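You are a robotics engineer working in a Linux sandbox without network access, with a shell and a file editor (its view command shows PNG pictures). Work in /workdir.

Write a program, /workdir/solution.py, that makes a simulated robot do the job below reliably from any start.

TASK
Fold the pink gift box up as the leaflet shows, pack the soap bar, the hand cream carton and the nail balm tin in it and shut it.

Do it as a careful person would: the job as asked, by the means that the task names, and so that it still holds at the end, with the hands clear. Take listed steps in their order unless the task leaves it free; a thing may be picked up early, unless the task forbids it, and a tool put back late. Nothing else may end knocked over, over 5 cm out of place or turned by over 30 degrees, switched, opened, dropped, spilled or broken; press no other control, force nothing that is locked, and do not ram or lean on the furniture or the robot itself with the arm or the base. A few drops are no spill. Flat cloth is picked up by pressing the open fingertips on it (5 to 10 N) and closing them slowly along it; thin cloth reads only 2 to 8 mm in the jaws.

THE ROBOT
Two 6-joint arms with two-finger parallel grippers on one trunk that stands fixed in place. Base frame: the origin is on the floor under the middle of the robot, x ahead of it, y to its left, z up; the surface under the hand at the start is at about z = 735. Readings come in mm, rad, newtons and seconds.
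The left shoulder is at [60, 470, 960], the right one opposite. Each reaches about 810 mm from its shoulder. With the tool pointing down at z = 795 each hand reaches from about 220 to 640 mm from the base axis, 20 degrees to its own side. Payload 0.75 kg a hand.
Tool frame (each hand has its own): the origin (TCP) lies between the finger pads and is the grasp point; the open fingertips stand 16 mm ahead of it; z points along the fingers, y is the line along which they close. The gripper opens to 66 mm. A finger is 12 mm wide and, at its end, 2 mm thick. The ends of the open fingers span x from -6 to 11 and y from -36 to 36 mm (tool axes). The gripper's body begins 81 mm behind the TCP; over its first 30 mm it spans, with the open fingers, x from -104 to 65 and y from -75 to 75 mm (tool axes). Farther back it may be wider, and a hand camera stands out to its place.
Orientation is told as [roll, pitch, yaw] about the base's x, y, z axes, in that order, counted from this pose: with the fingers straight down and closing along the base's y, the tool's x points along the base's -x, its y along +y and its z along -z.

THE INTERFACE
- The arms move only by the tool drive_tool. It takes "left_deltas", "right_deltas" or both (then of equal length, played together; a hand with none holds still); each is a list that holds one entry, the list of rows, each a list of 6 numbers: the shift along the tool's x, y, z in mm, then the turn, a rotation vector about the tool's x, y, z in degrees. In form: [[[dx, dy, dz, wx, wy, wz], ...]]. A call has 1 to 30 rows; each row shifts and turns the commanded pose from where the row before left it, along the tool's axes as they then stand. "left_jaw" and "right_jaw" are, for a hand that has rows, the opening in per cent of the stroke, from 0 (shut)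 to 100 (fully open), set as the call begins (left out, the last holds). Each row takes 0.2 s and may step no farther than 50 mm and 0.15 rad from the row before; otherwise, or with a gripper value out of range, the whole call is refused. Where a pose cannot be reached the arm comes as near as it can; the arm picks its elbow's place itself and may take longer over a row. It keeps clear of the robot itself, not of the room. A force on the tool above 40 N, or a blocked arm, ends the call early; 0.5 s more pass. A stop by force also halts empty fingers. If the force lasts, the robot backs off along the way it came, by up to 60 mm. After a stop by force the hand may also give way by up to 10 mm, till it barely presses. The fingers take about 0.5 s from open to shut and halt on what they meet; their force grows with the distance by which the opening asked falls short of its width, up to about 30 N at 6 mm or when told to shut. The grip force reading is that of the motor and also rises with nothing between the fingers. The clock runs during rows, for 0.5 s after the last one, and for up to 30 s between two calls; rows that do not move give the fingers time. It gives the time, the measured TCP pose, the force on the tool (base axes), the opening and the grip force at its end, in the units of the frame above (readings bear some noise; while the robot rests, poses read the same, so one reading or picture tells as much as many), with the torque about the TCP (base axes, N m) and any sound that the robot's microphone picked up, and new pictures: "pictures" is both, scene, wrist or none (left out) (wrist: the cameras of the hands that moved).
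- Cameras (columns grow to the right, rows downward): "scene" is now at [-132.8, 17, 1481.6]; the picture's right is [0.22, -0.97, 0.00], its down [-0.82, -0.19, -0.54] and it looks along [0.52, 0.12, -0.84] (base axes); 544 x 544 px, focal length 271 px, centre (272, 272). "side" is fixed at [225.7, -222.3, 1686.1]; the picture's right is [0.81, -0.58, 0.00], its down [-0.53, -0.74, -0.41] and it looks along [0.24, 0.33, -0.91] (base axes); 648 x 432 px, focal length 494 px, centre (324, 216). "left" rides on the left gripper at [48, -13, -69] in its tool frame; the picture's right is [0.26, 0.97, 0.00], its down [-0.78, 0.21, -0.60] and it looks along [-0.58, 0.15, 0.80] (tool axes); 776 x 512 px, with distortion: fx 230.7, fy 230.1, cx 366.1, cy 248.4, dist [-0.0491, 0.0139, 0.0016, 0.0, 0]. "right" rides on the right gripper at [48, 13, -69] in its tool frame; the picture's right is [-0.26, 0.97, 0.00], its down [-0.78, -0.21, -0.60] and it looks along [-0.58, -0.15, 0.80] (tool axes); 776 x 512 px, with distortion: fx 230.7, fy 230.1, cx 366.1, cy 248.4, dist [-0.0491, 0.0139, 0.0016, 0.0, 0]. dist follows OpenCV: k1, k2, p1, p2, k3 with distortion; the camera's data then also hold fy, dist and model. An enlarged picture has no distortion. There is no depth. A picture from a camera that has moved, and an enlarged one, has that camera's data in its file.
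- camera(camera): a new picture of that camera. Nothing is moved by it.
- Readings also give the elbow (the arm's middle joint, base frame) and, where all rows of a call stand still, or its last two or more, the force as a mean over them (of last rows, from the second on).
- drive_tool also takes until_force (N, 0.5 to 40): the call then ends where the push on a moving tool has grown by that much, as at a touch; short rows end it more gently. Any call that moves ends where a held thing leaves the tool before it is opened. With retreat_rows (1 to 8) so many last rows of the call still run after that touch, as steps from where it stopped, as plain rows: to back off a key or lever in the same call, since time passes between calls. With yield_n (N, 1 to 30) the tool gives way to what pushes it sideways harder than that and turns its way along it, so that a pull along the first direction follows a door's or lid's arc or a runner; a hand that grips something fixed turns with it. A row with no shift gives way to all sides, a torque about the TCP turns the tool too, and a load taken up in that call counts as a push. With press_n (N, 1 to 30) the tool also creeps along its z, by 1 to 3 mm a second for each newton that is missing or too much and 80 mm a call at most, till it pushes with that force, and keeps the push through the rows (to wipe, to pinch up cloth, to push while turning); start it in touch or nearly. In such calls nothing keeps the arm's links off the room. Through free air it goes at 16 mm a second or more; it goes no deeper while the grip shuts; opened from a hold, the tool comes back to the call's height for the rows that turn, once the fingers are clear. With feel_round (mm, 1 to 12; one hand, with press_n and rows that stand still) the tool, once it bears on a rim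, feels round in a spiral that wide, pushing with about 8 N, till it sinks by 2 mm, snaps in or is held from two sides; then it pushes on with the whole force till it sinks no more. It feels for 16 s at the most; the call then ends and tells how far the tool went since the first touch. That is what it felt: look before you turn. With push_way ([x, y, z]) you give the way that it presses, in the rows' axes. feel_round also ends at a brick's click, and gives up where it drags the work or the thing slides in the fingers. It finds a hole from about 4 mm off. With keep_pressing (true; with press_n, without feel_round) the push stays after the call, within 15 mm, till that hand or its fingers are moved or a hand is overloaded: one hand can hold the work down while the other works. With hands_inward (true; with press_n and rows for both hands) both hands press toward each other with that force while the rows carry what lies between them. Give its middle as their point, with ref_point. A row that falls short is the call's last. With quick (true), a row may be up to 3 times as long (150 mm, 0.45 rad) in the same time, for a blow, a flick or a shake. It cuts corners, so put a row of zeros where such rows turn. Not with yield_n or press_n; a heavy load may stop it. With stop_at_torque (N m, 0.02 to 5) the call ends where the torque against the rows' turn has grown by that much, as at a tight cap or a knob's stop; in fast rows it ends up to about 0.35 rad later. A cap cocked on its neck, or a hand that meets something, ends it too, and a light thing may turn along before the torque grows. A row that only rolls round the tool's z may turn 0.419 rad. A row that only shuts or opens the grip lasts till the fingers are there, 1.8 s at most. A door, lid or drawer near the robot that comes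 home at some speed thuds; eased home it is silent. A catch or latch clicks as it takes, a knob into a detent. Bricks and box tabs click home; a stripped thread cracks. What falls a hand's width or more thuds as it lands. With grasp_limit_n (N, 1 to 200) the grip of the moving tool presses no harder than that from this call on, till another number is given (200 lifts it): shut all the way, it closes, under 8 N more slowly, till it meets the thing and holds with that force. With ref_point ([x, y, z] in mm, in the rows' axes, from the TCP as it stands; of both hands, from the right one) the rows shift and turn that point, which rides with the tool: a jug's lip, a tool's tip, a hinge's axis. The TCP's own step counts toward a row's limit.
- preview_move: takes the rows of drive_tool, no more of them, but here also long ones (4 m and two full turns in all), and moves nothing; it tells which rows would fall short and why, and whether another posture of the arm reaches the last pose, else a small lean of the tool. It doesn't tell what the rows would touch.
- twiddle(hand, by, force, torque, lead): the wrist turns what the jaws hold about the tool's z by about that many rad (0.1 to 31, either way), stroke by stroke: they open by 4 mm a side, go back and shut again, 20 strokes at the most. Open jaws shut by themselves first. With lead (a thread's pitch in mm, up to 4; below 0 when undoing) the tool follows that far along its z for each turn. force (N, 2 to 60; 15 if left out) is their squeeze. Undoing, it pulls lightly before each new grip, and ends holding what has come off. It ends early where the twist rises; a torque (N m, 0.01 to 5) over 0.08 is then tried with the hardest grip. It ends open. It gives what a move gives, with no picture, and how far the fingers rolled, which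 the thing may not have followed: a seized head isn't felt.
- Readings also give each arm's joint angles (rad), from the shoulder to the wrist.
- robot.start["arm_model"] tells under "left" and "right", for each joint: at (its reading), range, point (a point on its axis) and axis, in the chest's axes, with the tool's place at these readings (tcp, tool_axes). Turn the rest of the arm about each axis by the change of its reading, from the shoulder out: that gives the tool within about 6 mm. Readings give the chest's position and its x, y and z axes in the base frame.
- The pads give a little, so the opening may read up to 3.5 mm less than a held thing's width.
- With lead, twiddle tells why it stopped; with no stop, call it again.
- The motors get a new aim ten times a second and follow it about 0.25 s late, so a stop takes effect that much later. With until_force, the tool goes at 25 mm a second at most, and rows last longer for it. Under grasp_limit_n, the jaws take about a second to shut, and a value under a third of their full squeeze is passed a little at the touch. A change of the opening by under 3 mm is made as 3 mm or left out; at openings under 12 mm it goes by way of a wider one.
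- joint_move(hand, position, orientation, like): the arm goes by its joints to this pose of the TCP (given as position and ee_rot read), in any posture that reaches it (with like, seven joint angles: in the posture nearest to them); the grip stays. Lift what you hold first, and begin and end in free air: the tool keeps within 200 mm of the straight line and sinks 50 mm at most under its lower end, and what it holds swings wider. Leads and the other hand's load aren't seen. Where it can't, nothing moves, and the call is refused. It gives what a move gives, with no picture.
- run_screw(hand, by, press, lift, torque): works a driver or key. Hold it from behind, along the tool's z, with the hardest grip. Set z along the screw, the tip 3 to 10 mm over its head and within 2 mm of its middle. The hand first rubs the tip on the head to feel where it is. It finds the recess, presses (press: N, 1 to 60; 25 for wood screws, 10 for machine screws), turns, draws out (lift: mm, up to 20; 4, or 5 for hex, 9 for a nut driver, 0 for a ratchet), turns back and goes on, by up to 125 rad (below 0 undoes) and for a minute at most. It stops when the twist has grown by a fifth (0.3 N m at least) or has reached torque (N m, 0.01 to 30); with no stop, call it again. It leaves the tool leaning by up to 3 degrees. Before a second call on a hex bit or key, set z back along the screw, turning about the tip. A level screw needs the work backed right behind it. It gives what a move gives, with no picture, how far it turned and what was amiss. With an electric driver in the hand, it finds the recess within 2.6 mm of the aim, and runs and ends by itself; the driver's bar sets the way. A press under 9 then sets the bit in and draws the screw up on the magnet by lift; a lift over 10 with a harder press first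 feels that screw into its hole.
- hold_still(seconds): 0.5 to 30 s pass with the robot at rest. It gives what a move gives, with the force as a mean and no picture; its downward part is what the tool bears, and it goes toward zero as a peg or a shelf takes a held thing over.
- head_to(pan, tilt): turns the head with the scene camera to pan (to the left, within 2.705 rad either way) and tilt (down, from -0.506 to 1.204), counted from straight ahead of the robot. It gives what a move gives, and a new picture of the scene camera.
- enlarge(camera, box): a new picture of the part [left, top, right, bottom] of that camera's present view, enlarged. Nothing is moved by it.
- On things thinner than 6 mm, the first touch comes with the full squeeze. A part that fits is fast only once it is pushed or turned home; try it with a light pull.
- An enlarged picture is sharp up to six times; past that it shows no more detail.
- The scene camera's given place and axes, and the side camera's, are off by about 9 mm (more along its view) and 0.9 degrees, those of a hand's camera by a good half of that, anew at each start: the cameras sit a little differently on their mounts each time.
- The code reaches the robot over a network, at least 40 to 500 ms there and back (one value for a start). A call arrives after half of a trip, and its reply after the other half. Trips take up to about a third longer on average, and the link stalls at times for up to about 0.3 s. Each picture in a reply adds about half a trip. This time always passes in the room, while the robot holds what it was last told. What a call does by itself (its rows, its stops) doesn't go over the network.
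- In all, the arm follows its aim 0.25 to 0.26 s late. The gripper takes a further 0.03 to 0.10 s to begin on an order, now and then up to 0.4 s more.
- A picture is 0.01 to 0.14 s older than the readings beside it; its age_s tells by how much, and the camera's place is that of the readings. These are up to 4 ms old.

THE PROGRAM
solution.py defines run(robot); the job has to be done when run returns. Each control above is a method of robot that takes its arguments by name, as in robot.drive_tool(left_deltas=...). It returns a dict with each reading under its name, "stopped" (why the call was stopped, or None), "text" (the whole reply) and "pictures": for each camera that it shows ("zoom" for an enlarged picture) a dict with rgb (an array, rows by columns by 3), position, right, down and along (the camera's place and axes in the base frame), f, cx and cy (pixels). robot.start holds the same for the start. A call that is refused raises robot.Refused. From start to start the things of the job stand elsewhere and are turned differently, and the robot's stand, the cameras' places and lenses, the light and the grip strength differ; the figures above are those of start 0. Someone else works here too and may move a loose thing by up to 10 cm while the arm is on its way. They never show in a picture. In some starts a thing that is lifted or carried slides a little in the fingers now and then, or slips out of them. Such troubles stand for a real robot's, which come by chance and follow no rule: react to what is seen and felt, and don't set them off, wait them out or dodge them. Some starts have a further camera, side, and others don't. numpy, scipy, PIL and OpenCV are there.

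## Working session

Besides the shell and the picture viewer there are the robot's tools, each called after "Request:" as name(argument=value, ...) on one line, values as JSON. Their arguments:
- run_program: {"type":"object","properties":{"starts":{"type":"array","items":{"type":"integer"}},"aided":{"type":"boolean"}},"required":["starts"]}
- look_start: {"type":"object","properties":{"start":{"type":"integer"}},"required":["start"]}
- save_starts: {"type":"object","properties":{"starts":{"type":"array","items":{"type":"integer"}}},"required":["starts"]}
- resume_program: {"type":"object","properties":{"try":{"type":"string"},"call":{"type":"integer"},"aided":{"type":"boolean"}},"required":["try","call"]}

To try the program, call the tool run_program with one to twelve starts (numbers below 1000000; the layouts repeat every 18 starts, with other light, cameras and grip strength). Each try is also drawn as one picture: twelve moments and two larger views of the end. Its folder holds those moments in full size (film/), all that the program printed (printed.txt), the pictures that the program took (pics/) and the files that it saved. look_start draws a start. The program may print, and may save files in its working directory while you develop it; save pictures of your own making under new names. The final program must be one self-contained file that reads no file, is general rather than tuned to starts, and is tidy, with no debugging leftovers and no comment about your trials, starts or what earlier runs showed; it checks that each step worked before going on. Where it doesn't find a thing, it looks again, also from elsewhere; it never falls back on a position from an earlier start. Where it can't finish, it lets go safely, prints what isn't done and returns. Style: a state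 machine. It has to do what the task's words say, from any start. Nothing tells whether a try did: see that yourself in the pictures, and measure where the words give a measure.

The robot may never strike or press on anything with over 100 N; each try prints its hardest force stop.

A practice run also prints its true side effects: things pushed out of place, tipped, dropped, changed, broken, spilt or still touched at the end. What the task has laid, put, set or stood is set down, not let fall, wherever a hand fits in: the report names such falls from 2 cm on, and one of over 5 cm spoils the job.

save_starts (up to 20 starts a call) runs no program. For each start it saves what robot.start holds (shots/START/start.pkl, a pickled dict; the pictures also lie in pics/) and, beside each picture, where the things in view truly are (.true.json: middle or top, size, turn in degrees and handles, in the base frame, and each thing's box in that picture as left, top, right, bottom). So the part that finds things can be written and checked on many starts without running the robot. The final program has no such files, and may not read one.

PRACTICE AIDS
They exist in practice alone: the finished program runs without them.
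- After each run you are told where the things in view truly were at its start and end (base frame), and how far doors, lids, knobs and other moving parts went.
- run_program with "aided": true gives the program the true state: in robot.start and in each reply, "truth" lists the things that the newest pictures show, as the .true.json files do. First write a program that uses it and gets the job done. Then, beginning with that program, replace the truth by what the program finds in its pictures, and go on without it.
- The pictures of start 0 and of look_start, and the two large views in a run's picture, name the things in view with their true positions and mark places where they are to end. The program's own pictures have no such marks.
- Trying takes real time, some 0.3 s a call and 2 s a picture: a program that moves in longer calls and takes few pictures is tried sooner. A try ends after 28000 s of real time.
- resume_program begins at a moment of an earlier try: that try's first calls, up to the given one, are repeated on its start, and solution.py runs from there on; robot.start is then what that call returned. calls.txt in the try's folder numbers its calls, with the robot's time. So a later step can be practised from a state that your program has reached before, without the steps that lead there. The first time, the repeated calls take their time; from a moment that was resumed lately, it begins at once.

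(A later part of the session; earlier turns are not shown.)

```bash
cd /workdir && cat src/h_moves.py
```

```text
# ---------------------------------------------------------------- folding moves
# A move is worked out in the box frame, from a carton that lies at the origin.

X_AXIS, Y_AXIS = vec(1, 0, 0), vec(0, 1, 0)
NO_PUSH = np.zeros(3)
FLIPS = (1, -1)
DWELL = 8.0
LOCKED = dict.fromkeys(("left", "right", "front", "rim", "inner", "left front ear", "right front ear"), 90)
FULL_GRIP = 200
SKIN = Solid(finger_corners(1, 0, 60)).edge_points(1.5)
SHUT_SKIN = np.vstack([SKIN, SKIN * (1, -1, 1)])


def side_of(name):
    return -1 if "left" in name else 1


def drawn_back(pose, distance):
    return pose.shifted(-distance * pose.R[:, 2])


def clamp(box, name, spot, inward, pitch, flip):
    """The tool pose with a fingertip on each face of a panel, pointing along `inward` turned by the pitch."""
    frame = box.frame(name)
    normal = frame.R[:, 2]
    return tool_pose(frame(vec(*spot, 0)), turn(normal, pitch) @ axes_of(frame.R @ inward, flip * normal))


def press_on(box, name, spot, R, finger, gap):
    """The tool pose at which one finger, with its tip over a spot, just touches a panel's outer face."""
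    frame, edges = box.frame(name), PANEL_EDGES[name]
    pose = tool_pose(frame(vec(*spot, 0)), R, TIP + (0, finger * (gap / 2 + 0.4), 0))
    skin = (frame.inv() @ pose)((SKIN + (0, gap / 2, 0)) * (1, finger, 1) if gap else SHUT_SKIN)
    over = (skin[:, :2] @ edges[:, :2].T + edges[:, 2] < 0).all(1)
    return pose.shifted(-frame.R[:, 2] * (skin[over, 2].max() + CARD / 2))


def pad(finger, gap, depth=0.0):
    """The point of a finger's inner face that lies `depth` behind its tip."""
    return TIP + (0, finger * (gap / 2 - 0.4 + 0.095 * depth), -depth)


class Pin(Move):
    """Bears on the box with shut fingers, clear of all that stands up in the given stages."""

    def __init__(self, ways, stages, force):
        points = np.vstack([stage.everything for stage in stages])
        points = points[np.unique(np.round(points / 3), axis=0, return_index=True)[1]]
        super().__init__("hold the box down", ways, [Stage(points[points[:, 2] > CARD + 2])] * 2)
        self.force = force

    @staticmethod
    def way(touch, effort):
        return Way([drawn_back(touch, 25).shifted(8 * UP), touch.shifted(5 * UP)], 0, effort, touch=touch)

    @classmethod
    @lru_cache(None)
    def ways_to(cls, xs, ys, on_wall=False, effort=0.0):
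        """Ways to set the fingertips on a flat panel, or the fingers' flank on a side wall."""
        ways = []
        for lean, azimuth, yaw in product((0, 15, 27, 38, 48, 60), range(0, 360, 30), range(0, 360, 45)):
            R = axes_of(pointing(azimuth, lean), pointing(yaw))
            skin = (SHUT_SKIN - TIP) @ R.T
            for x in xs:
                if -np.sign(x) * R[0, 2] > 0.5 if on_wall else lean < 50 and (lean or not azimuth):
                    flank = skin[np.abs(12 - np.sign(x) * skin[:, 0]) < 1.2] if on_wall else skin
                    tip = vec(x, 0, HEIGHT + 1 if on_wall else CARD) - flank[flank[:, 2].argmin()]
                    ways += [cls.way(tool_pose(tip + y * Y_AXIS, R), effort + (lean / (70 if on_wall else 40)) ** 2)
                             for y in ys]
        return ways

    @classmethod
    def behind(cls, stages):
        xs = (-65, -30, 30, 65)
        return cls(cls.ways_to(xs, (30, 85)) + cls.ways_to(xs, (150,), effort=3)
                   + cls.ways_to((-HALF_X, HALF_X), (-15, 10, 35), on_wall=True, effort=4), stages, 10)

    def perform(self, job, plan):
        job.approach(plan)
        arm, touch = plan.arm, plan.place @ plan.way.touch
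        job.move(arm, touch.shifted(7 * UP), free=True)
        if touch(TIP)[2] > TABLE + 20:
            job.settle(arm, touch.shifted(4 * UP), 0.9)
        job.move(arm, touch.shifted(0.5 * UP), speed=2, rest=0)
        job.press(arm, self.force)

    def release(self, job, plan):
        job.move(plan.arm, plan.poses[1], speed=3, push=NO_PUSH, rest=0)
        job.move(plan.arm, plan.poses[0])


class Fold(Move):
    """Lifts a flat panel or bends it over: one fingertip bears inside the crease while the other draws the edge in."""

    LEVEL, ROLL, PUSH, LIFTED = -1.6, 35, 12, 39

    def __init__(self, box, name, top, inset):
        parent, point, axis, outline = PANELS[name]
        self.axis = vec(*axis, 0)
        self.out = cross(UP, self.axis)
        corners = np.c_[outline, np.zeros(len(outline))]
        widths = (corners - vec(*point, 0)) @ self.out
        self.width = widths.max()
        self.middle = corners[widths > self.width - 0.5].mean(0) - self.width * self.out
        self.angle, self.top = max(0, box.angles[name]), top
        self.straddle = min(inset, FULL_GAP - 4.5 - self.width * cosd(self.angle - 3))
        if self.angle < self.LIFTED:
            self.inset = self.straddle = min(self.straddle, 14)
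            keys = [(self.angle, -2, 66), (self.angle + 22, self.ROLL / 2, 60), (45, self.ROLL, 66)]
        else:
            self.inset = inset
            keys = [(self.angle, -2, 66), (self.angle, self.last_roll(), 66), (top, self.last_roll(), 10)]
        keys, ways = keys[:1] + keys, []
        for along, pitch, flip in product((0,) if "wing" in name else (-30, 0, 30), range(-36, 37, 12), FLIPS):
            way = Way([None] * 4, [key[2] for key in keys], (pitch / 20) ** 2 + (along / 40) ** 2,
                      along=along, pitch=pitch, flip=flip)
            way.poses = [self.pose(way, roll, gap) for _, roll, gap in keys]
            way.poses[0] = way.poses[0].shifted(58 * UP + (self.inset - self.straddle) * self.out)
            ways.append(way)
        touch = (parent, name, name + " front ear", name + " back ear")
        super().__init__("fold the " + name, ways, [Stage.of(box.bent({name: key[0]}), touch) for key in keys])
        self.outcomes = [box.bent({name: 46 if self.angle < self.LIFTED else SET_SHARE * top - 5})]
        self.swept = swept([box.bent({name: angle}).points() for angle in range(50, top, 10)])

    def pose(self, way, roll, gap):
        """The inner fingertip stands at the inset while the hand rolls over it."""
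        R = turn(self.axis, roll) @ turn(self.out, way.pitch) @ axes_of(-UP, way.flip * self.out)
        corner = pad(-way.flip, gap) - (4.85 * np.sign(R[2, 0]) * bool(way.pitch), 0, 0)
        return tool_pose(self.middle - self.inset * self.out + way.along * self.axis + 3.5 * UP, R, corner)

    def last_roll(self):
        """The roll that keeps the inner finger clear of the panel when it is bent farthest."""
        left = 178.5 - self.top
        slope = np.degrees(np.arctan2(self.width * sind(left), self.width * cosd(left) - self.inset + 3))
        return np.clip(85 - slope, 25, self.ROLL) if self.top > 120 else self.ROLL

    def span(self, angle, roll):
        """The gap at which the outer finger holds the panel at an angle."""
        depth = self.width * sind(angle - roll) - self.inset * sind(roll)
        by_edge = self.inset * cosd(roll) + self.width * cosd(angle - roll) - 0.095 * depth - 1
        return max(by_edge, (self.inset * sind(angle) + 1) / sind(angle - roll) if angle - roll > 60 else 0)

    def perform(self, job, plan):
        arm, (hover, level) = plan.arm, job.approach(plan)[:2]

        def pose(*key):
            return plan.place @ self.pose(plan.way, *key)
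        job.move(arm, hover.shifted(-52 * UP), speed=12, free=True)
        job.move(arm, level.shifted(6 * UP), speed=3, free=True)
        job.settle(arm, level.shifted(6 * UP), tries=2)
        job.move(arm, level, speed=2, rest=0)
        job.press(arm, self.PUSH)
        self.inset = (self.middle - (plan.place.inv() @ arm.true_pose())(pad(-plan.way.flip, arm.gap))) @ self.out
        (self.lift if self.angle < self.LIFTED else self.bend)(job, arm, pose)
        job.move(arm, level.shifted(6 * UP), push=NO_PUSH, speed=4, rest=0)
        job.move(arm, hover)

    def lift(self, job, arm, pose):
        """Pinches the panel's edge and rolls it up, stroke by stroke, until it is steep enough to yield to the jaws."""
        angle = self.angle
        for _ in range(5):
            gap = self.span(angle, 0)
            job.move(arm, pose(min(4, self.LEVEL + 0.35 * angle), gap), speed=1.5, jaw=gap)
            job.move(arm, jaw=gap - 16, grasp_limit_n=7)
            held = arm.gap > gap - 14.5 or angle > 12
            yielded = arm.gap < gap - 8 and angle > 24
            job.say("stroke", self.inset, angle, gap, arm.gap)
            while angle > 12 and self.span(angle, 0) > arm.gap + 3.5:
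                angle += 1
            rolls = np.linspace(0, self.ROLL, 9)[1:]
            angles = rolls + np.degrees(np.arcsin(np.minimum(0.9, sind(angle + 1) + self.inset * sind(rolls) / self.width)))
            job.move(arm, *[pose(roll, self.span(bent, roll) - roll / 9) for roll, bent in zip(rolls, angles)],
                     speed=6, rest=8)
            angle = min(34, SET_SHARE * angles[-1] - 7) if held else max(angle, 4)
            self.let_go(job, arm, pose, self.ROLL)
            if yielded:
                break

    def bend(self, job, arm, pose):
        """Shuts the jaws step by step, so that the outer finger bends the panel past upright."""
        last = self.span(self.angle, 6)
        job.move(arm, pose(6, min(last, FULL_GAP)), speed=4, jaw=last, rest=0)
        for angle in np.linspace(self.angle, self.top, 120):
            roll = np.clip(angle - 72, 6, self.last_roll())
            gap = self.span(angle, roll)
            if last - gap > (2 if angle == self.top else 5.5):
                job.move(arm, pose(roll, gap), speed=30, jaw=gap, rest=0, grasp_limit_n=14)
                last = gap
                if arm.gap > gap + 13:
                    job.say("jammed", angle, gap, arm.gap)
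                    return self.let_go(job, arm, pose, roll)
        if self.top > 120:
            job.move(arm, pose(roll, gap), speed=3, push=-16 * UP, jaw=0, rest=2)
        job.wait(DWELL)
        job.probe(arm, "bent", self.inset, gap)
        return self.let_go(job, arm, pose, roll)

    def let_go(self, job, arm, pose, roll):
        for gap in np.linspace(arm.gap, FULL_GAP, 2 + int((FULL_GAP - arm.gap) / 14))[1:]:
            job.move(arm, pose(roll, gap), jaw=gap, rest=0, speed=12, grasp_limit_n=FULL_GRIP, push=-10 * UP)
        job.move(arm, pose(self.LEVEL, FULL_GAP), speed=12, rest=0, push=-self.PUSH * UP)


class Lead(Move):
    """Clamps an upright panel from above and leads the box through states; it dwells between two legs."""

    def __init__(self, what, grips, legs, pitches, speed):
        self.legs, self.speed, self.outcomes = legs, speed, legs[-1][-1:]
        states = [legs[0][0]] + legs[0][::max(1, len(legs[0]) // 5)] + [legs[0][-1]] + [legs[-1][-1]] * 2
        ways = []
        for (name, y, effort), pitch, flip in product(grips, pitches, FLIPS):
            grip = (name, (side_of(name) * 122, y), -side_of(name) * X_AXIS, pitch, flip)
            poses = [clamp(state, *grip) for state in states]
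            poses[0], poses[-1] = drawn_back(poses[0], 42), drawn_back(poses[-1], 42)
            ways.append(Way(poses, [20, 20] + [2] * (len(poses) - 4) + [16, 16], effort + (pitch / max(pitches)) ** 2,
                            grip=grip))
        super().__init__(what, ways, [Stage.of(state, [grip[0] for grip in grips]) for state in states])

    @classmethod
    def swivel(cls, box, ear, top):
        """Swings an ear inward round its crease, well past square."""
        wall, angle = PANELS[ear][0], box.angles[ear]
        square = box.bent({wall: min(90, box.angles[wall])})
        legs = [[square.bent({ear: between}) for between in np.linspace(*leg)[1:]] for leg in ((angle, top, 16), (top, 88, 6))]
        move = cls("fold the " + ear, [(ear, -94 if "front" in ear else 94, 0)], [[box] + legs[0], legs[1]],
                   range(-30, 31, 10), 22)
        spots = Pin.ways_to((-68, -35, 0, 35, 68), (-150, -90, 0, 90, 150)) \
            + Pin.ways_to((-side_of(ear) * HALF_X,), (-35, 0, 35), on_wall=True, effort=4)
        move.helpers = [(Pin(spots, move.stages, 8), slice(None))]
        return move

    @classmethod
    def by_wall(cls, what, *legs):
        walls = [wall for wall in SIDES if legs[0][0].angles[wall] > 60]
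        return cls(what, [(wall, y, (y / 30) ** 2) for wall in walls for y in (-15, 0, 15)], legs, range(-50, 51, 10), 14)

    @classmethod
    def tip_forward(cls, box, top):
        """Bends the front crease by tipping the box forward onto its front wall."""
        states = [box.at(pivot(vec(0, -HALF_Y, CARD / 2), X_AXIS, angle)).bent({"front": max(angle, box.angles["front"])})
                  for angle in np.linspace(0, top, 8)]
        back = [state.bent({"front": max(state.angles["front"], 0.54 * top)}) for state in states[::-1]]
        return cls.by_wall("raise the front wall", states, back)

    @classmethod
    def rock(cls, what, box, *angles):
        """Rocks the box about its back crease, through these angles of its floor."""
        angles = (box.angles["floor"],) + angles
        return cls.by_wall(what, *[[box.bent({"floor": angle, "back": max(angle, box.angles["back"])})
                                    for angle in np.linspace(first, last, 8)] for first, last in zip(angles, angles[1:])])

    def perform(self, job, plan, pin=None):
        arm = plan.arm
        if pin:
            pin.move.perform(job, pin)
        job.approach(plan)
        job.move(arm, plan.poses[1], speed=10, free=True)
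        job.move(arm, jaw=0, rest=2, grasp_limit_n=FULL_GRIP)
        job.say("clamped", arm.gap)
        for leg in self.legs:
            job.move(arm, *[plan.place @ clamp(state, *plan.way.grip) for state in leg[1:]], speed=self.speed)
            if leg is not self.legs[-1]:
                job.wait(DWELL)
                job.probe(arm, "top")
        job.move(arm, jaw=16)
        job.move(arm, plan.poses[-1], speed=12)
        if pin:
            pin.move.release(job, pin)


def drag(box, lane, tray):
    """The move that takes the box along a free lane. A tray that lies on the blank is held back by its far side."""
    move = Lead.by_wall("move the box", [box] + [box.at(place.shifted(3 * UP)) for place in lane] + [box.at(lane[-1])])
    move.swept = move.swept[:0]
    if tray:
        touches = [(tray.shifted(2.5 * UP) @ way.touch, way.effort) for way in Pin.ways_to((-74, 0, 74), (-84, 0, 84))]
        aways = cdist([touch(TIP) for touch, _ in touches], box.points()[::3]).min(1)
        pin = Pin([Pin.way(touch, effort + (80 / away) ** 2) for (touch, effort), away in zip(touches, aways)], move.stages, 6)
        pin.meets = ("tray",)
        move.helpers = [(pin, slice(None))]
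    return move


def curled(box, front, curl):
    return box.bent({"front": front, "rim": min(90, curl), "inner": max(0, curl - 90)})


class Curl(Move):
    """Forks the front wall up, takes its top between the jaws and bends that inward at the rim."""

    FORK, SLOTS = 44, [10, 10, 10, 7, 7, 30, 30]

    def __init__(self, box):
        front = box.angles["front"]
        shares = (0, 0, 0, 0.28, 0.56, 0.81, 1)
        lifts = [box.bent({"front": front + (76 - front) * share}) for share in shares]
        bends = [curled(box, *key) for key in ((76, 0), (66, 14), (53, 35), (40, 58), (28, 82), (38, 45), (38, 45))]
        ways = []
        for x, lean, pitch, flip in product(range(-40, 41, 20), (0, 12), range(-30, 31, 10), FLIPS):
            R = turn(Y_AXIS, pitch) @ axes_of(-UP, flip * Y_AXIS)
            poses = [tool_pose(state.frame("inner")(vec(x + 60 * tand(pitch), -165.1 - 2 * share, 0)),
                               turn(X_AXIS, lean * (1 - share)) @ R, pad(-flip, self.FORK, 14 + 10 * share))
                     for share, state in zip(shares, lifts)]
            poses[1] = poses[1].shifted(-(10 + 14 * tand(lean + 5)) * Y_AXIS)
            poses[0] = poses[1].shifted(30 * UP)
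            for state, slot in zip(bends[:-2], self.SLOTS):
                fulcrum = state.frame("front")(vec(x, -103.5 - state.angles["rim"] / 18, CARD / 2))
                lever = state.frame("inner")(vec(x, -167.1, -CARD / 2)) - fulcrum
                tilt = np.arctan2(-lever[1], lever[2]) - np.arcsin((slot - 0.8) / np.linalg.norm(lever)) - 0.095 / cosd(pitch)
                poses.append(tool_pose(fulcrum, rot(tilt * X_AXIS) @ R, pad(flip, slot)))
            poses.append(clamp(bends[-1], "inner", (x, -140), Y_AXIS, pitch, flip))
            ways.append(Way(poses + [drawn_back(poses[-1], 55)], [self.FORK] * 7 + self.SLOTS,
                            ((12 - lean) / 20) ** 2 + (pitch / 30) ** 2, flip=flip))
        stages = [Stage.of(state, ("inner", "rim", "front")) for state in lifts + bends]
        super().__init__("bend the front wall's top", ways, stages, [(Pin.behind(stages), slice(None))])
        self.outcomes = [curled(box, 42, 45)]

    def perform(self, job, plan, pin):
        pin.move.perform(job, pin)
        arm, poses, wide = plan.arm, job.approach(plan), self.SLOTS[0] + 8
        job.move(arm, poses[1], speed=8, free=True)
        job.move(arm, poses[2], speed=4)
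        job.move(arm, *poses[3:7], speed=6)
        job.move(arm, poses[6].shifted(-plan.way.flip * poses[6].R[:, 1] * (self.FORK - wide) / 2), speed=12, jaw=wide, rest=0)
        job.move(arm, poses[7], speed=8)
        job.move(arm, jaw=self.SLOTS[0])
        for pose, gap in zip(poses[8:12], self.SLOTS[1:]):
            job.move(arm, pose, speed=12, jaw=gap)
        job.wait(DWELL)
        job.probe(arm, "bent")
        job.move(arm, poses[12], speed=14, jaw=self.SLOTS[-1])
        job.move(arm, poses[13], speed=12)
        pin.move.release(job, pin)


class Roll(Move):
    """Pushes the front wall upright, wipes the inner wall down inside it, and has the rim pressed until the tabs click."""

    def __init__(self, box):
        front, curl = box.angles["front"], box.angles["rim"] + box.angles["inner"]
        # the front wall's angle, the curl, the fingertip's distance from the rim, the gap
        keys = [(front - 10, curl, 39, 0), (front - 10, curl, 39, 0), (front + 4, curl + 6, 39, 0), (76, curl + 18, 39, 16),
                (84, max(72, curl + 22), 40, 36), (86, max(92, curl + 26), 40, 60), (88, max(115, curl + 30), 40, 60),
                (90, 135, 41, 46), (90, 152, 42, 32), (90, 166, 42, 20), (90, 180, 42, 8)]
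        keys = keys if curl < 180 else [(90, 166, 42, 30)] * 2 + keys[-2:]
        states = [curled(box, *key[:2]) for key in keys]
        ways = []
        for x, pitch, flip in product((-40, -15, 15, 40), range(-30, 31, 15), FLIPS):
            R = turn(Y_AXIS, pitch) @ axes_of(-UP, flip * Y_AXIS)
            poses = [press_on(state, "inner", (x, -116.2 - key[2]), R, flip, key[3]) for key, state in zip(keys, states)]
            poses[0] = poses[0].shifted(max(30, HEIGHT + 20 - poses[0](TIP)[2]) * UP)
            ways.append(Way(poses, [key[3] for key in keys], (pitch / 30) ** 2))
        stages = [Stage.of(state, ("front", "rim", "inner", "left front ear", "right front ear"))
                  for state in [box, box] + states[2:]]
        on_rim = [Pin.way(tool_pose((x, -56, 54.5), axes_of(pointing(90 + 90 * np.sign(x) + skew, lean), flip * X_AXIS)),
                          (lean / 40) ** 2)
                  for x, lean, skew, flip in product((-70, -50, 50, 70), (0, 15, 27, 38), (-30, 0, 30), FLIPS)]
        super().__init__("roll the front wall in", ways, stages,
                         [(Pin.behind(stages), slice(None)), (Pin(on_rim, stages[-1:], 12), slice(-1, None))])
        self.outcomes = [box.bent(LOCKED), curled(box, 52, 104)]

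    def perform(self, job, plan, pin, press):
        pin.move.perform(job, pin)
        arm, poses = plan.arm, job.approach(plan)
        job.move(arm, poses[1], speed=8, free=True)
        for pose, gap in zip(poses[2:], plan.way.gaps[2:]):
            job.move(arm, pose, speed=7, jaw=gap, rest=0)
        job.move(arm, jaw=0, rest=3, grasp_limit_n=FULL_GRIP)
        job.move(arm, jaw=0, rest=3, grasp_limit_n=4)
        job.probe(arm, "pinched")
        job.carton = job.carton.bent(LOCKED)
        pin.move.release(job, pin)
        press.move.perform(job, press)
        press.move.release(job, press)
        job.park(press.arm)
        job.move(arm, jaw=30, rest=3, grasp_limit_n=FULL_GRIP)
        job.move(arm, poses[-1].shifted(65 * UP), speed=12)


def fork(lean, flip, way):
    """A hand with its jaws along x that leans along +y or -y: its axes, its tips' foremost edge, its flank's overhang."""
    R = turn(X_AXIS, way * lean) @ axes_of(-UP, flip * X_AXIS)
    camera_ahead = way * R[1, 0] > 0
    return R, vec(8.33 if camera_ahead else -1.37, 0, 16), (13.5 if camera_ahead else 20.5) - lean


class Shut(Move):
    """Pushes the back wall up and the lid over, while the other hand holds the box and then tucks the flap in."""

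    GAP, AJAR = 60, 57

    def __init__(self, box):
        back, lid, flap = (box.angles[name] for name in ("back", "lid", "flap"))
        keys = [(back + (90 - back) * share, lid, flap) for share in (0, 0, 0, 1 / 3, 2 / 3, 1)] \
            + [(91, lid + (self.AJAR + 3 - lid) * share, flap) for share in (1 / 4, 2 / 4, 3 / 4, 1)] \
            + [(90, self.AJAR + 3, 105), (90, 77, 100), (90, 92, 90)]
        states = [box.bent(dict(zip(("back", "lid", "flap"), key))) for key in keys]
        ways = []
        for first, last, flip in product((-15, 0, 15), (10, 20, 30, 40), FLIPS):
            poses = [self.push(state, first, last, flip) for state in states]
            poses[1] = poses[1].shifted((14 + max(0, 45 * tand(fork(first, flip, -1)[2]))) * Y_AXIS)
            poses[0] = poses[1].shifted(50 * UP)
            ways += self.across(poses, ((last - 25) / 25) ** 2 + ((first - 15) / 30) ** 2)
        stages = [Stage.of(state, ("lid", "flap", "left wing", "right wing")) for state in states]
        pin = Pin(Pin.ways_to((-HALF_X, HALF_X), (-38,), on_wall=True), stages[5:8], 12)
        super().__init__("shut the lid", ways, stages, [(pin, slice(10)), (self.tuck(box, states[10]), slice(9, 12))])
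        self.outcomes = [box.bent({"back": 90, "lid": 90, "flap": 90})] \
            + [box.bent({"back": 52, "lid": sprung}) for sprung in (5, 30, 50)]

    def across(self, poses, effort):
        return [Way([pose.shifted(x * X_AXIS) for pose in poses], self.GAP, effort + (x / 20) ** 2) for x in (-20, 0, 20)]

    def push(self, box, first, last, flip):
        """The fingers' flank meets the lid's edge while the lid leans back; later their tips meet its face."""
        tilt = box.angles["back"] + box.angles["lid"] - 90
        R, edge, overhang = fork(np.interp(tilt, (-50, 10), (first, last)), flip, -1)
        if tilt >= overhang:
            return press_on(box, "lid", (flip * self.GAP / 2, 161.5), R, 1, self.GAP)
        depth = np.interp(tilt, (-50, -10), (25, 62.5))
        return tool_pose(box.frame("lid")(vec(0, 224, -CARD / 2)) + depth * pointing(90, overhang), R, edge)

    def tuck(self, box, tucked):
        """The move that pushes the flap's edge in over the front wall."""
        track = [box.bent({"back": 90, "lid": self.AJAR, "flap": flap}).frame("flap")(vec(0, 269.3, -CARD / 2))
                 for flap in np.linspace(box.angles["flap"], 105, 5)]
        track[-1][1] = -48
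        track = [track[0] + (0, -14, 40), track[0] + (0, -14, 0)] + track
        ways = []
        for lean, flip in product((10, 18, 26, 34, 42), FLIPS):
            R, edge, overhang = fork(lean, flip, 1)
            depths = np.clip(np.array(track)[:, 2] - 60.5 - 9.7 * sind(lean), 0, 20)
            poses = [tool_pose(point - depth * vec(0, tand(overhang) * (point[1] < -49), 1), R, edge)
                     for point, depth in zip(track, depths)]
            ways += self.across(poses + [poses[-1].shifted(vec(0, -45, 20))], ((overhang + 3) / 15) ** 2)
        stage = Stage.of(tucked, ("flap", "front", "rim", "inner", "left front ear", "right front ear"))
        return Move("tuck the flap in", ways, [stage] * (len(track) + 1))

    def perform(self, job, plan, pin, tuck):
        pin.move.perform(job, pin)
        arm, poses = plan.arm, job.approach(plan)
        job.move(arm, poses[1], speed=12, free=True)
        job.move(arm, *poses[2:6], speed=9)
        job.probe(pin.arm, "upright")
        job.move(arm, *poses[6:8], speed=5)
        job.move(arm, *poses[8:10], speed=3)
        job.probe(pin.arm, "ajar")
        pin.move.release(job, pin)
        job.carton = job.carton.bent({"back": 90, "lid": self.AJAR})
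        job.approach(tuck)
        job.move(tuck.arm, tuck.poses[1], speed=8, free=True)
        job.probe(pin.arm, "ready")
        job.move(tuck.arm, *tuck.poses[2:5], speed=4)
        job.move(tuck.arm, *tuck.poses[5:-1], speed=3)
        job.probe(pin.arm, "in")
        job.move(arm, poses[11], speed=2)
        job.move(tuck.arm, tuck.poses[-1], speed=8)
        job.probe(pin.arm, "off")
        job.carton = job.carton.bent({"lid": 90, "flap": 90})
        job.park(tuck.arm)
        job.move(arm, poses[12], speed=2)
        job.press(arm, 8)
        job.wait(DWELL + 2)
        job.move(arm, poses[12].shifted(20 * UP), speed=3, push=NO_PUSH)
        job.move(arm, poses[12].shifted(60 * UP))
```

```bash
cd /workdir && cat src/l_find.py src/i_pack.py
```

```text
class Finder(Watcher):
    """Keeps track of the tray and the gifts."""

    def __init__(self, robot):
        super().__init__(robot)
        self.tray, self.gifts, self.brink = Tray(), make_gifts(), None

    def is_in_box(self, pose):
        return (np.abs(self.carton.pose.inv()(pose.p)[:2]) < (HALF_X, HALF_Y)).all()

    def grounded(self, thing, pose):
        """The pose with its foot on what lies under it."""
        tray = self.tray.pose if thing is not self.tray else None
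        on_tray = tray and (np.abs(tray.inv()(pose.p)) < self.tray.size / 2)[:2].all()
        foot = TRAY_FLOOR if on_tray else CARD * self.is_in_box(pose)
        return box_pose(*pose.p[:2], bearing_of(pose.R[:, 0])).shifted(foot * UP)

    def measure(self, thing, view, guess):
        """Fits a thing near a guess, flat or tipped on its side, and tells whether it is there."""
        def fit(stance, yaw):
            thing.stand(stance)
            start = self.grounded(thing, guess @ Pose(R=turn(UP, yaw)))
            pose, share = thing.fit(view, start, carton=self.carton)
            return share - 0.15 * stance, stance, pose
        before, fits = thing.stance, [fit(0, 0)]
        if fits[0][0] < 0.7 and thing is not self.tray:
            fits += [fit(1, yaw) for yaw in range(0, 180, 30 if thing.round else 180)]
        share, stance, pose = max(fits, key=lambda found: found[0])
        self.measured(thing, view, guess, fits)
        thing.seen = share > 0.4
        thing.stand(stance if thing.seen else before)
        if thing.seen:
            self.record(thing, pose)
        return thing.seen

    def record(self, thing, pose):
        """A thing in the box goes where the box goes; any other is in the way."""
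        thing.pose, thing.seat = pose, self.carton.pose.inv() @ pose if self.is_in_box(pose) else None
        self.fixtures[thing.name] = thing.solid()
        if thing.seat:
            del self.fixtures[thing.name]

    def search(self, thing, view):
        """Where on the table a view shows a thing, or None."""
        clear = self.fixtures["easel"].distances(np.dstack([GRID, np.full(GRID.shape[:2], TABLE + 10)])) > 10
        pose, score = thing.search(view, clear & (self.brink > 16) & (GRID[..., 0] < 800))
        self.say("search", thing.name, xyy(pose), "%.2f" % score)
        return pose if score > 0.2 else None

    def find_things(self):
        """Looks over the table, and takes a close look at what has moved or lies in the box."""
        box, tray = self.carton.pose.p, self.tray.pose.p if self.tray.pose else vec(560, -300, TABLE)
        wide = self.zoom((box + tray) / 2, np.linalg.norm(box - tray) / 2 + 260)
        for thing in [self.tray] + self.gifts:
            known, found = self.carton.pose @ thing.seat if thing.seat else thing.pose, self.search(thing, wide)
            if thing.seen and found and not thing.seat and thing.distance(known, found) < 14:
                continue
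            thing.seen = any(self.measure(thing, self.zoom(guess.p, thing.size[0]), guess)
                             for guess in ((known, found) if thing.seat else (found, known)) if guess)

    def seek(self, gift):
        """Looks for a gift with the hand cameras: where it was, in the box, and along the platform that hides the near table."""
        for point in [pose.p for pose in (gift.pose or self.tray.pose, self.carton.pose) if pose] \
                + [vec(330, y, TABLE) for y in (-250, 0, 250)]:
            for arm in sorted(self.arms.values(), key=lambda arm: -arm.sign * point[1]):
                if self.visit(arm, point + 150 * UP, 0, 0, 0):
                    found = self.search(gift, self.glance(arm))
                    found = found and self.measure(gift, self.peer(arm, found.p, 75), found)
                    self.park(arm)
                    if found:
                        return
                    break
        raise Trouble(f"the {gift.name} is nowhere to be seen")

    def grip_offset(self, arm, gift, held):
        """How far from its middle a gift is gripped, along its length; `held` is its planned pose in the tool frame."""
        tool = arm.true_pose()
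        view = self.peer(arm, tool(TIP), gift.size[0] / 2 + 20)
        pose, share = gift.fit(view, tool @ held, HELD)
        self.measured(gift, view, tool @ held, [(share, 0, pose)])
        return np.clip(pose.inv()(tool(TIP))[0], -14, 14) if share > 0.35 else 0.0


# ---------------------------------------------------------------- packing moves

GRASP_HEIGHT = 9.5
GENTLE_GRIP = 6
FLOOR_SPACE = np.array([(-73, -46), (73, 52)])  # what the lid's wings and flap leave free


def grasp_pose(pitch):
    return tool_pose(GRASP_HEIGHT * UP, turn(Y_AXIS, pitch) @ TOOL_DOWN)


def inside_points(box, packed):
    """Points on the box's walls and on the gifts in it."""
    return np.vstack([box.points(PANELS.keys() - {"floor"})] + [solid.edge_points(5) for solid in packed])


class Pick(Move):
    """Takes a gift by its two long faces; it is worked out in the gift's frame."""

    def __init__(self, gift, side, shunned):
        self.gift, ways = gift, []
        yaws = product(range(0, 360, 15), [0]) if gift.round else product((0, 180), range(-24, 25, 8))
        for (yaw, twist), pitch, roll in product(yaws, range(-52, 53, 4), (-10, -5, 0, 5, 10)):
            pose = pivot(GRASP_HEIGHT * UP, UP, yaw + twist) @ pivot(GRASP_HEIGHT * UP, X_AXIS, roll) @ grasp_pose(pitch)
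            hover = pose.shifted((HEIGHT + 18) * UP) if gift.seat else drawn_back(pose, 25).shifted(28 * UP)
            ways.append(Way([hover, pose], gift.size[1] + (10 if gift.seat else 20),
                            (pitch / 25) ** 2 + (twist / (3 if gift.seat else 9)) ** 2 + (roll / 7) ** 2, pitch=pitch))
        super().__init__("pick up the " + gift.name, ways, [Stage(gift.pose.inv()(shunned))] * 2, sides=[side])
        self.meets = ("tray", gift.name)

    def perform(self, job, plan):
        arm, gift = plan.arm, self.gift
        job.travel(arm, plan.path[0], plan.way.gaps[0])
        view = job.peer(arm, gift.pose(10 * UP), gift.size[0] / 2 + 28)
        if not job.measure(gift, view, gift.pose) or np.linalg.norm(gift.pose(30 * X_AXIS) - plan.place(30 * X_AXIS)) > 16:
            raise Trouble(f"the {gift.name} is no longer where it was")
        plan.place = gift.pose
        hover, grasp = plan.poses
        above = grasp.nudged(0.4 * grasp.twist_to(hover))
        job.move(arm, hover, above, speed=10, free=True)
        job.settle(arm, above, tries=2)
        job.move(arm, grasp, speed=5)
        job.move(arm, jaw=0, rest=9, grasp_limit_n=GENTLE_GRIP)
        job.probe(arm, "gripped")
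        gift.seen = False
        if abs(arm.gap - gift.size[1]) > 11:
            raise Trouble(f"the {gift.name} isn't between the jaws")
        arm.laden, gift.seat = True, None
        job.fixtures.pop(gift.name, None)
        job.move(arm, grasp.shifted(12 * UP), speed=4)
        job.move(arm, hover, speed=8)

    @staticmethod
    def set_down(job, plan):
        """Lowers a gift from a plan's first pose to its second, lets it go and rises again."""
        arm, (hover, seat) = plan.arm, plan.poses
        job.move(arm, hover, seat.shifted(26 * UP), speed=8)
        job.settle(arm, seat.shifted(26 * UP), tries=2)
        job.move(arm, seat.shifted(-0.5 * UP), speed=3)
        job.probe(arm, "seated")
        arm.laden = False
        job.move(arm, jaw=plan.way.gaps[1], rest=4)
        job.move(arm, seat.shifted(20 * UP), speed=5, rest=0)
        job.move(arm, hover, speed=12, grasp_limit_n=FULL_GRIP)


class Place(Move):
    """Sets a gift down on the box's floor. If it hangs askew, the floor turns it level between the fingertips."""

    def __init__(self, box, gift, pick, packed):
        self.gift, ways = gift, []
        rim = panel_points(gift.outline) + GRASP_HEIGHT * UP
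        pitches = [pitch for pitch in range(-32, 33, 8) if abs(pitch - pick.way.pitch) <= 32]
        for x, y, yaw in product(range(-54, 55, 2), (-22, -10, 2, 14, 26), range(0, 360, 90)):
            seat = Pose((x, y, CARD), turn(UP, yaw))
            spot = seat(rim)
            if (np.clip(spot[:, :2], *FLOOR_SPACE) == spot[:, :2]).all() and all(other.distance(spot) > 2.5 for other in packed):
                astray = ((abs(x) - gift.slot[0]) / 2) ** 2 + ((y - 2) / 25) ** 2 + 9 * (yaw % 180 != gift.slot[1])
                for pitch in pitches:
                    tilt, pose = abs(pitch - pick.way.pitch), seat @ grasp_pose(pitch)
                    ways.append(Way([pose.shifted((HEIGHT + 16 + gift.size[0] / 2 * sind(tilt)) * UP), pose], gift.size[1] + 8,
                                    12 * astray / (astray + 8) + (tilt / 20) ** 2, seat=seat))
        if not ways:
            raise Trouble(f"the box has no room for the {gift.name}")
        super().__init__("pack the " + gift.name, ways, [Stage(inside_points(box, packed))] * 2, sides=[pick.arm.side])
        self.pick, self.outcomes = pick, [box]

    def perform(self, job, plan):
        arm, gift, held = plan.arm, self.gift, grasp_pose(self.pick.way.pitch).inv()
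        load = held(Solid(gift.corners).edge_points(12))
        try:
            self.pick.move.perform(job, self.pick)
            job.approach(plan, load)
            seat = plan.place @ plan.way.seat
            plan.place = plan.place.shifted(job.grip_offset(arm, gift, held) * seat.R[:, 0])
            Pick.set_down(job, plan)
            job.record(gift, seat)
        finally:
            arm.laden = arm.laden and arm.gap > gift.size[1] - 12
            if arm.laden:
                job.move(arm, arm.true_pose().shifted(max(0, TABLE + 100 - arm.true_pose()(TIP)[2]) * UP), speed=8)
                job.travel(arm, self.pick.path[0], None, load)
                Pick.set_down(job, self.pick)
```

```bash
cd /workdir && cat src/g_scene.py
```

```text
# ---------------------------------------------------------------- things on the table

CELL = 4.0
GRID = np.stack(np.meshgrid(np.arange(-100, 1000, CELL), np.arange(-750, 800, CELL), indexing="ij"), -1)


def from_above(view, image, height=0.0):
    """An image laid out on the table's grid, and where the view shows the table unhidden by the robot."""
    points = np.dstack([GRID, np.full(GRID.shape[:2], TABLE + height)])
    uv = (view.project(points) - 0.5).astype(np.float32)
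    light = cv2.remap(view.light, uv, None, cv2.INTER_LINEAR)
    share = min(1, (DECK - TABLE) / (view.pose.p[2] - TABLE))
    seen = view.shows(points) & (GRID[..., 0] + share * (view.pose.p[0] - GRID[..., 0]) > DECK_FRONT)
    seen &= cv2.erode(light, np.ones((3, 3))) > 0.33 * np.percentile(view.light, 75)
    return cv2.remap(image, uv, None, cv2.INTER_LINEAR), seen


def match_shape(votes, polygon, yaws, border):
    """The pose at which a polygon holds most of the votes and its border fewest, with a score up to 1."""
    size = 2 * int((np.linalg.norm(polygon, axis=1).max() + border) / CELL) + 3
    best = (None, -np.inf)
    for yaw in yaws:
        inside = np.zeros((size, size), np.uint8)
        corners = (polygon @ turn(UP, yaw)[:2, :2].T / CELL + size // 2)[:, ::-1]
        cv2.fillPoly(inside, [np.round(corners * 16).astype(np.int32)], 1, shift=4)
        shape = 2.0 * inside - cv2.dilate(inside, np.ones((2 * int(border / CELL) + 1,) * 2))
        score = cv2.filter2D(np.float32(votes), -1, np.float32(shape / np.abs(shape).sum()), borderType=cv2.BORDER_CONSTANT)
        if score.max() > best[1]:
            best = (box_pose(*GRID[np.unravel_index(score.argmax(), score.shape)], yaw), score.max())
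    return best


def find_blank(view):
    """The flat blank's rough pose, and how well its shape stands out in pink."""
    pink, seen = from_above(view, view.pink)
    if seen.sum() < 3000:
        return None, 0.0
    low, high = np.percentile(pink[seen], 25), np.sort(pink[seen])[-int(30000 / CELL ** 2)]
    votes = np.clip(2 * (pink - low) / max(0.02, high - low) - 1, -1, 1) * seen
    return match_shape(votes, OUTLINE, range(-180, 180, 2), 24)


TRAY_FLOOR = 4.0
# How freely a fit may shift a thing along its own x, y and z, and turn it about them (by the way at 30 mm).
LYING, HELD = vec(20, 20, 0, 0, 0, 20), vec(20, 1, 0.2, 0, 0.6, 0.3)


class Thing:
    """A block with rounded upright edges, known by its tints. Each has weights, a low and a high level."""

    def __init__(self, name, size, radius, tints):
        self.name, self.tints = name, tints
        self.stances = [(size, radius), ((size[0], size[2], size[1]), min(radius, 3))]
        self.stand(0)
        self.pose, self.seat, self.seen = None, None, False

    def stand(self, stance):
        """Lays it flat (0) or on its side (1)."""
        size, radius = self.stances[stance]
        self.stance, self.size, self.round = stance, vec(*size), 2 * radius == size[0]
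        bearings = np.array([quarter + step for quarter in range(0, 360, 90) for step in (1, 23, 45, 67, 89)])
        rays = np.c_[cosd(bearings), sind(bearings)]
        self.outline = np.sign(rays) * (self.size[:2] / 2 - radius) + radius * rays
        self.corners = np.array([(*corner, z) for z in (0, size[2]) for corner in self.outline])

    def solid(self):
        return Solid(self.pose(self.corners))

    def distance(self, one, other):
        """How far its outline at one pose is from that at another."""
        return cdist(one(self.corners)[:, :2], other(self.corners)[:, :2]).min(1).max()

    @staticmethod
    def tint(view, weights):
        return view.tint(weights)

    def shade(self, view, distance):
        """The picture as +1 where it has all of this thing's tints, lettering filled in, and -1 elsewhere."""
        shades = [2 * (self.tint(view, weights) - low) / (high - low) - 1 for weights, low, high in self.tints]
        letters = np.ones((2 * int(3 * view.focal[0] / distance) + 1,) * 2)
        return cv2.morphologyEx(np.float32(np.clip(np.min(shades, 0), -1, 1)), cv2.MORPH_CLOSE, letters)

    def search(self, view, allowed):
        """The likeliest pose on the table, and its score."""
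        votes, seen = from_above(view, self.shade(view, view.pose.p[2] - TABLE), 2 + self.size[2] / 2)
        yaws = [0] if self.round else range(0, 180, 6)
        return match_shape(np.where(allowed, votes * seen, -1), self.outline, yaws, 12)

    def fit(self, view, start, freedom=LYING, carton=None):
        """Moves a pose until the outline lies on the picture's edges; also gives the share of it that does.

        Blur and glare make a thing look larger or smaller, so the outline may swell all round."""
        distance = np.linalg.norm(start.p - view.pose.p)
        shade, scale = self.shade(view, distance), view.focal[0] / distance
        middle, x = self.size[2] / 2 * UP, np.zeros(7)

        def moved(x):
            return start @ tool_pose(middle + x[:3] * freedom[:3], rot(x[3:6] * freedom[3:] / 30), middle)
        for reach in (10, 6, 3, 3):
            uv = view.project(moved(x)(self.corners))
            hull = ConvexHull(uv).vertices
            hull = np.r_[hull, hull[0]]
            sides = np.diff(uv[hull], axis=0)
            way = np.r_[0, np.cumsum(np.linalg.norm(sides, axis=1))]
            marks = (np.arange(80) + 0.5) / 80 * way[-1]
            points = np.stack([np.interp(marks, way, axis) for axis in self.corners[hull].T], 1)
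            normals = unit(sides)[np.searchsorted(way, marks) - 1, ::-1] * (1, -1) * scale
            offsets = np.arange(-reach - 1.5, reach + 1.6, 0.5)
            uv = view.project(moved(x)(points))
            lines = uv[:, None] + offsets[:, None] * normals[:, None]
            falling = -5 * gaussian_filter1d(view.sample(shade, lines), 2, order=1)
            lit = view.sample(view.light, lines) > 60
            drop, shift = steepest(falling[:, 3:-3] * lit[:, 6:], offsets[3:-3])
            beside = moved(x)(points) + 2 / scale * normals @ view.pose.R[:, :2].T
            in_sight = view.shows(beside) & (carton.unhidden(beside + 2 * UP, view.pose.p) if carton else True)
            seen = (drop > 0.5) & in_sight

            def misfit(x):
                across = ((view.project(moved(x)(points)) - uv) * normals).sum(1) / scale ** 2 - shift
                return np.r_[across[seen] + 2.5 * np.tanh(x[6]), x]
            fit = least_squares(misfit, x, loss="soft_l1" if reach > 3 else "cauchy", f_scale=0.7)
            x = fit.x
        return moved(x), (np.abs(fit.fun[:-7]) < 1.5).sum() / max(36, in_sight.sum())


class Gift(Thing):
    """A thing to pack. Its slot tells how far from the box's middle it is to lie, and its turn."""

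    def __init__(self, name, size, radius, tints, slot):
        super().__init__(name, size, radius, tints)
        self.slot = slot


class Tray(Thing):
    def __init__(self):
        super().__init__("tray", (180, 200, 9), 10, [((0.15, 0.85, -1), 0.015, 0.075)])

    @staticmethod
    def tint(view, weights):
        """The tray is so pale that its tint is counted from the table's."""
        tint = view.tint(weights)
        return tint - np.percentile(tint[view.pink < max(0.02, np.percentile(view.pink, 20))], 30)


def make_gifts():
    """The gifts in the order of packing."""
    return [Gift("hand cream carton", (90, 28, 20), 0.5, [((-0.2, -1, 1.2), -0.03, 0.15), ((0.5, -1, 0.5), 0.02, 0.16)], (10, 90)),
            Gift("soap bar", (62, 40, 20), 3, [((-0.7, 1, -0.3), 0.0, 0.11)], (40, 0)),
            Gift("nail balm tin", (40, 40, 18), 20, [((0.2, 1, -1.2), 0.07, 0.23), ((1, -0.3, -0.7), 0.22, 0.46)], (50, 0))]


# The leaflet's drawings on its leaning sheet: across from the middle, up from the lower edge, width and height.
DRAWINGS = np.array([(-99, 51, 97, 75), (101, 47, 51, 71), (-146, 142, 86, 52), (-52, 139, 60, 62), (46, 137, 59, 73),
                     (150, 141, 87, 68), (-148, 220, 87, 44), (-48, 229, 82, 38), (49, 229, 80, 37), (154, 228, 86, 40)])
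SHEET = np.array([(1, 0, 0), (0, sind(27), cosd(27))])
EASEL = np.array([(x, y, z) for x in (-210, 210) for y, z in ((0, 0), (135, 265), (193, 0))], float)


def find_easel(view):
    """The pose of the leaflet's lower edge, from the pattern of its pink drawings, and a score up to 1."""
    rays = np.c_[cosd(np.arange(0, 360, 60)), sind(np.arange(0, 360, 60))]
    inner, outer = ((DRAWINGS[:, None, :2] + rays * (DRAWINGS[:, None, 2:] * share + margin)).reshape(-1, 2) @ SHEET
                    for share, margin in ((0.28, 0), (0.5, 9)))
    lit = view.light > 0.4 * np.percentile(view.light, 75)
    votes = np.clip((view.pink - np.median(view.pink[lit])) / 0.04, 0, 1) * lit
    best = (vec(700, 200, -60), -np.inf)
    for spread, counts in (((300, 620, 90), (41, 83, 31)), ((20, 20, 6), (11, 11, 9))):
        xs, ys, yaws = (np.linspace(at - wide, at + wide, count) for at, wide, count in zip(best[0], spread, counts))
        places = np.array([(x, y, TABLE) for x in xs for y in ys])
        for yaw in yaws:
            points = places[:, None] + np.vstack([inner, outer]) @ turn(UP, yaw).T
            samples = view.sample(votes, view.project(points)) * view.shows(points)
            scores = samples[:, :len(inner)].mean(1) - samples[:, len(inner):].mean(1)
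            if scores.max() > best[1]:
                best = (vec(*places[scores.argmax(), :2], yaw), scores.max())
    return box_pose(*best[0]), best[1]


def find_brink(view):
    """For each cell of the grid, how far it is from where the brown floor shows beyond the table's edge."""
    brown, seen = from_above(view, view.tint((0.5, 0.5, -1)))
    floor = cv2.morphologyEx(np.uint8((brown > 0.33) & seen), cv2.MORPH_OPEN, np.ones((15, 15)))
    floor = np.uint8(cv2.dilate(floor, np.ones((15, 15))) & (brown > 0.33) & seen)
    return cv2.distanceTransform(1 - floor, cv2.DIST_L2, 3) * CELL


def on_grid(values, points):
    cells = np.round((points[..., :2] - GRID[0, 0]) / CELL).astype(int)
    return values[tuple(np.moveaxis(np.clip(cells, 0, np.array(values.shape) - 1), -1, 0))]
```

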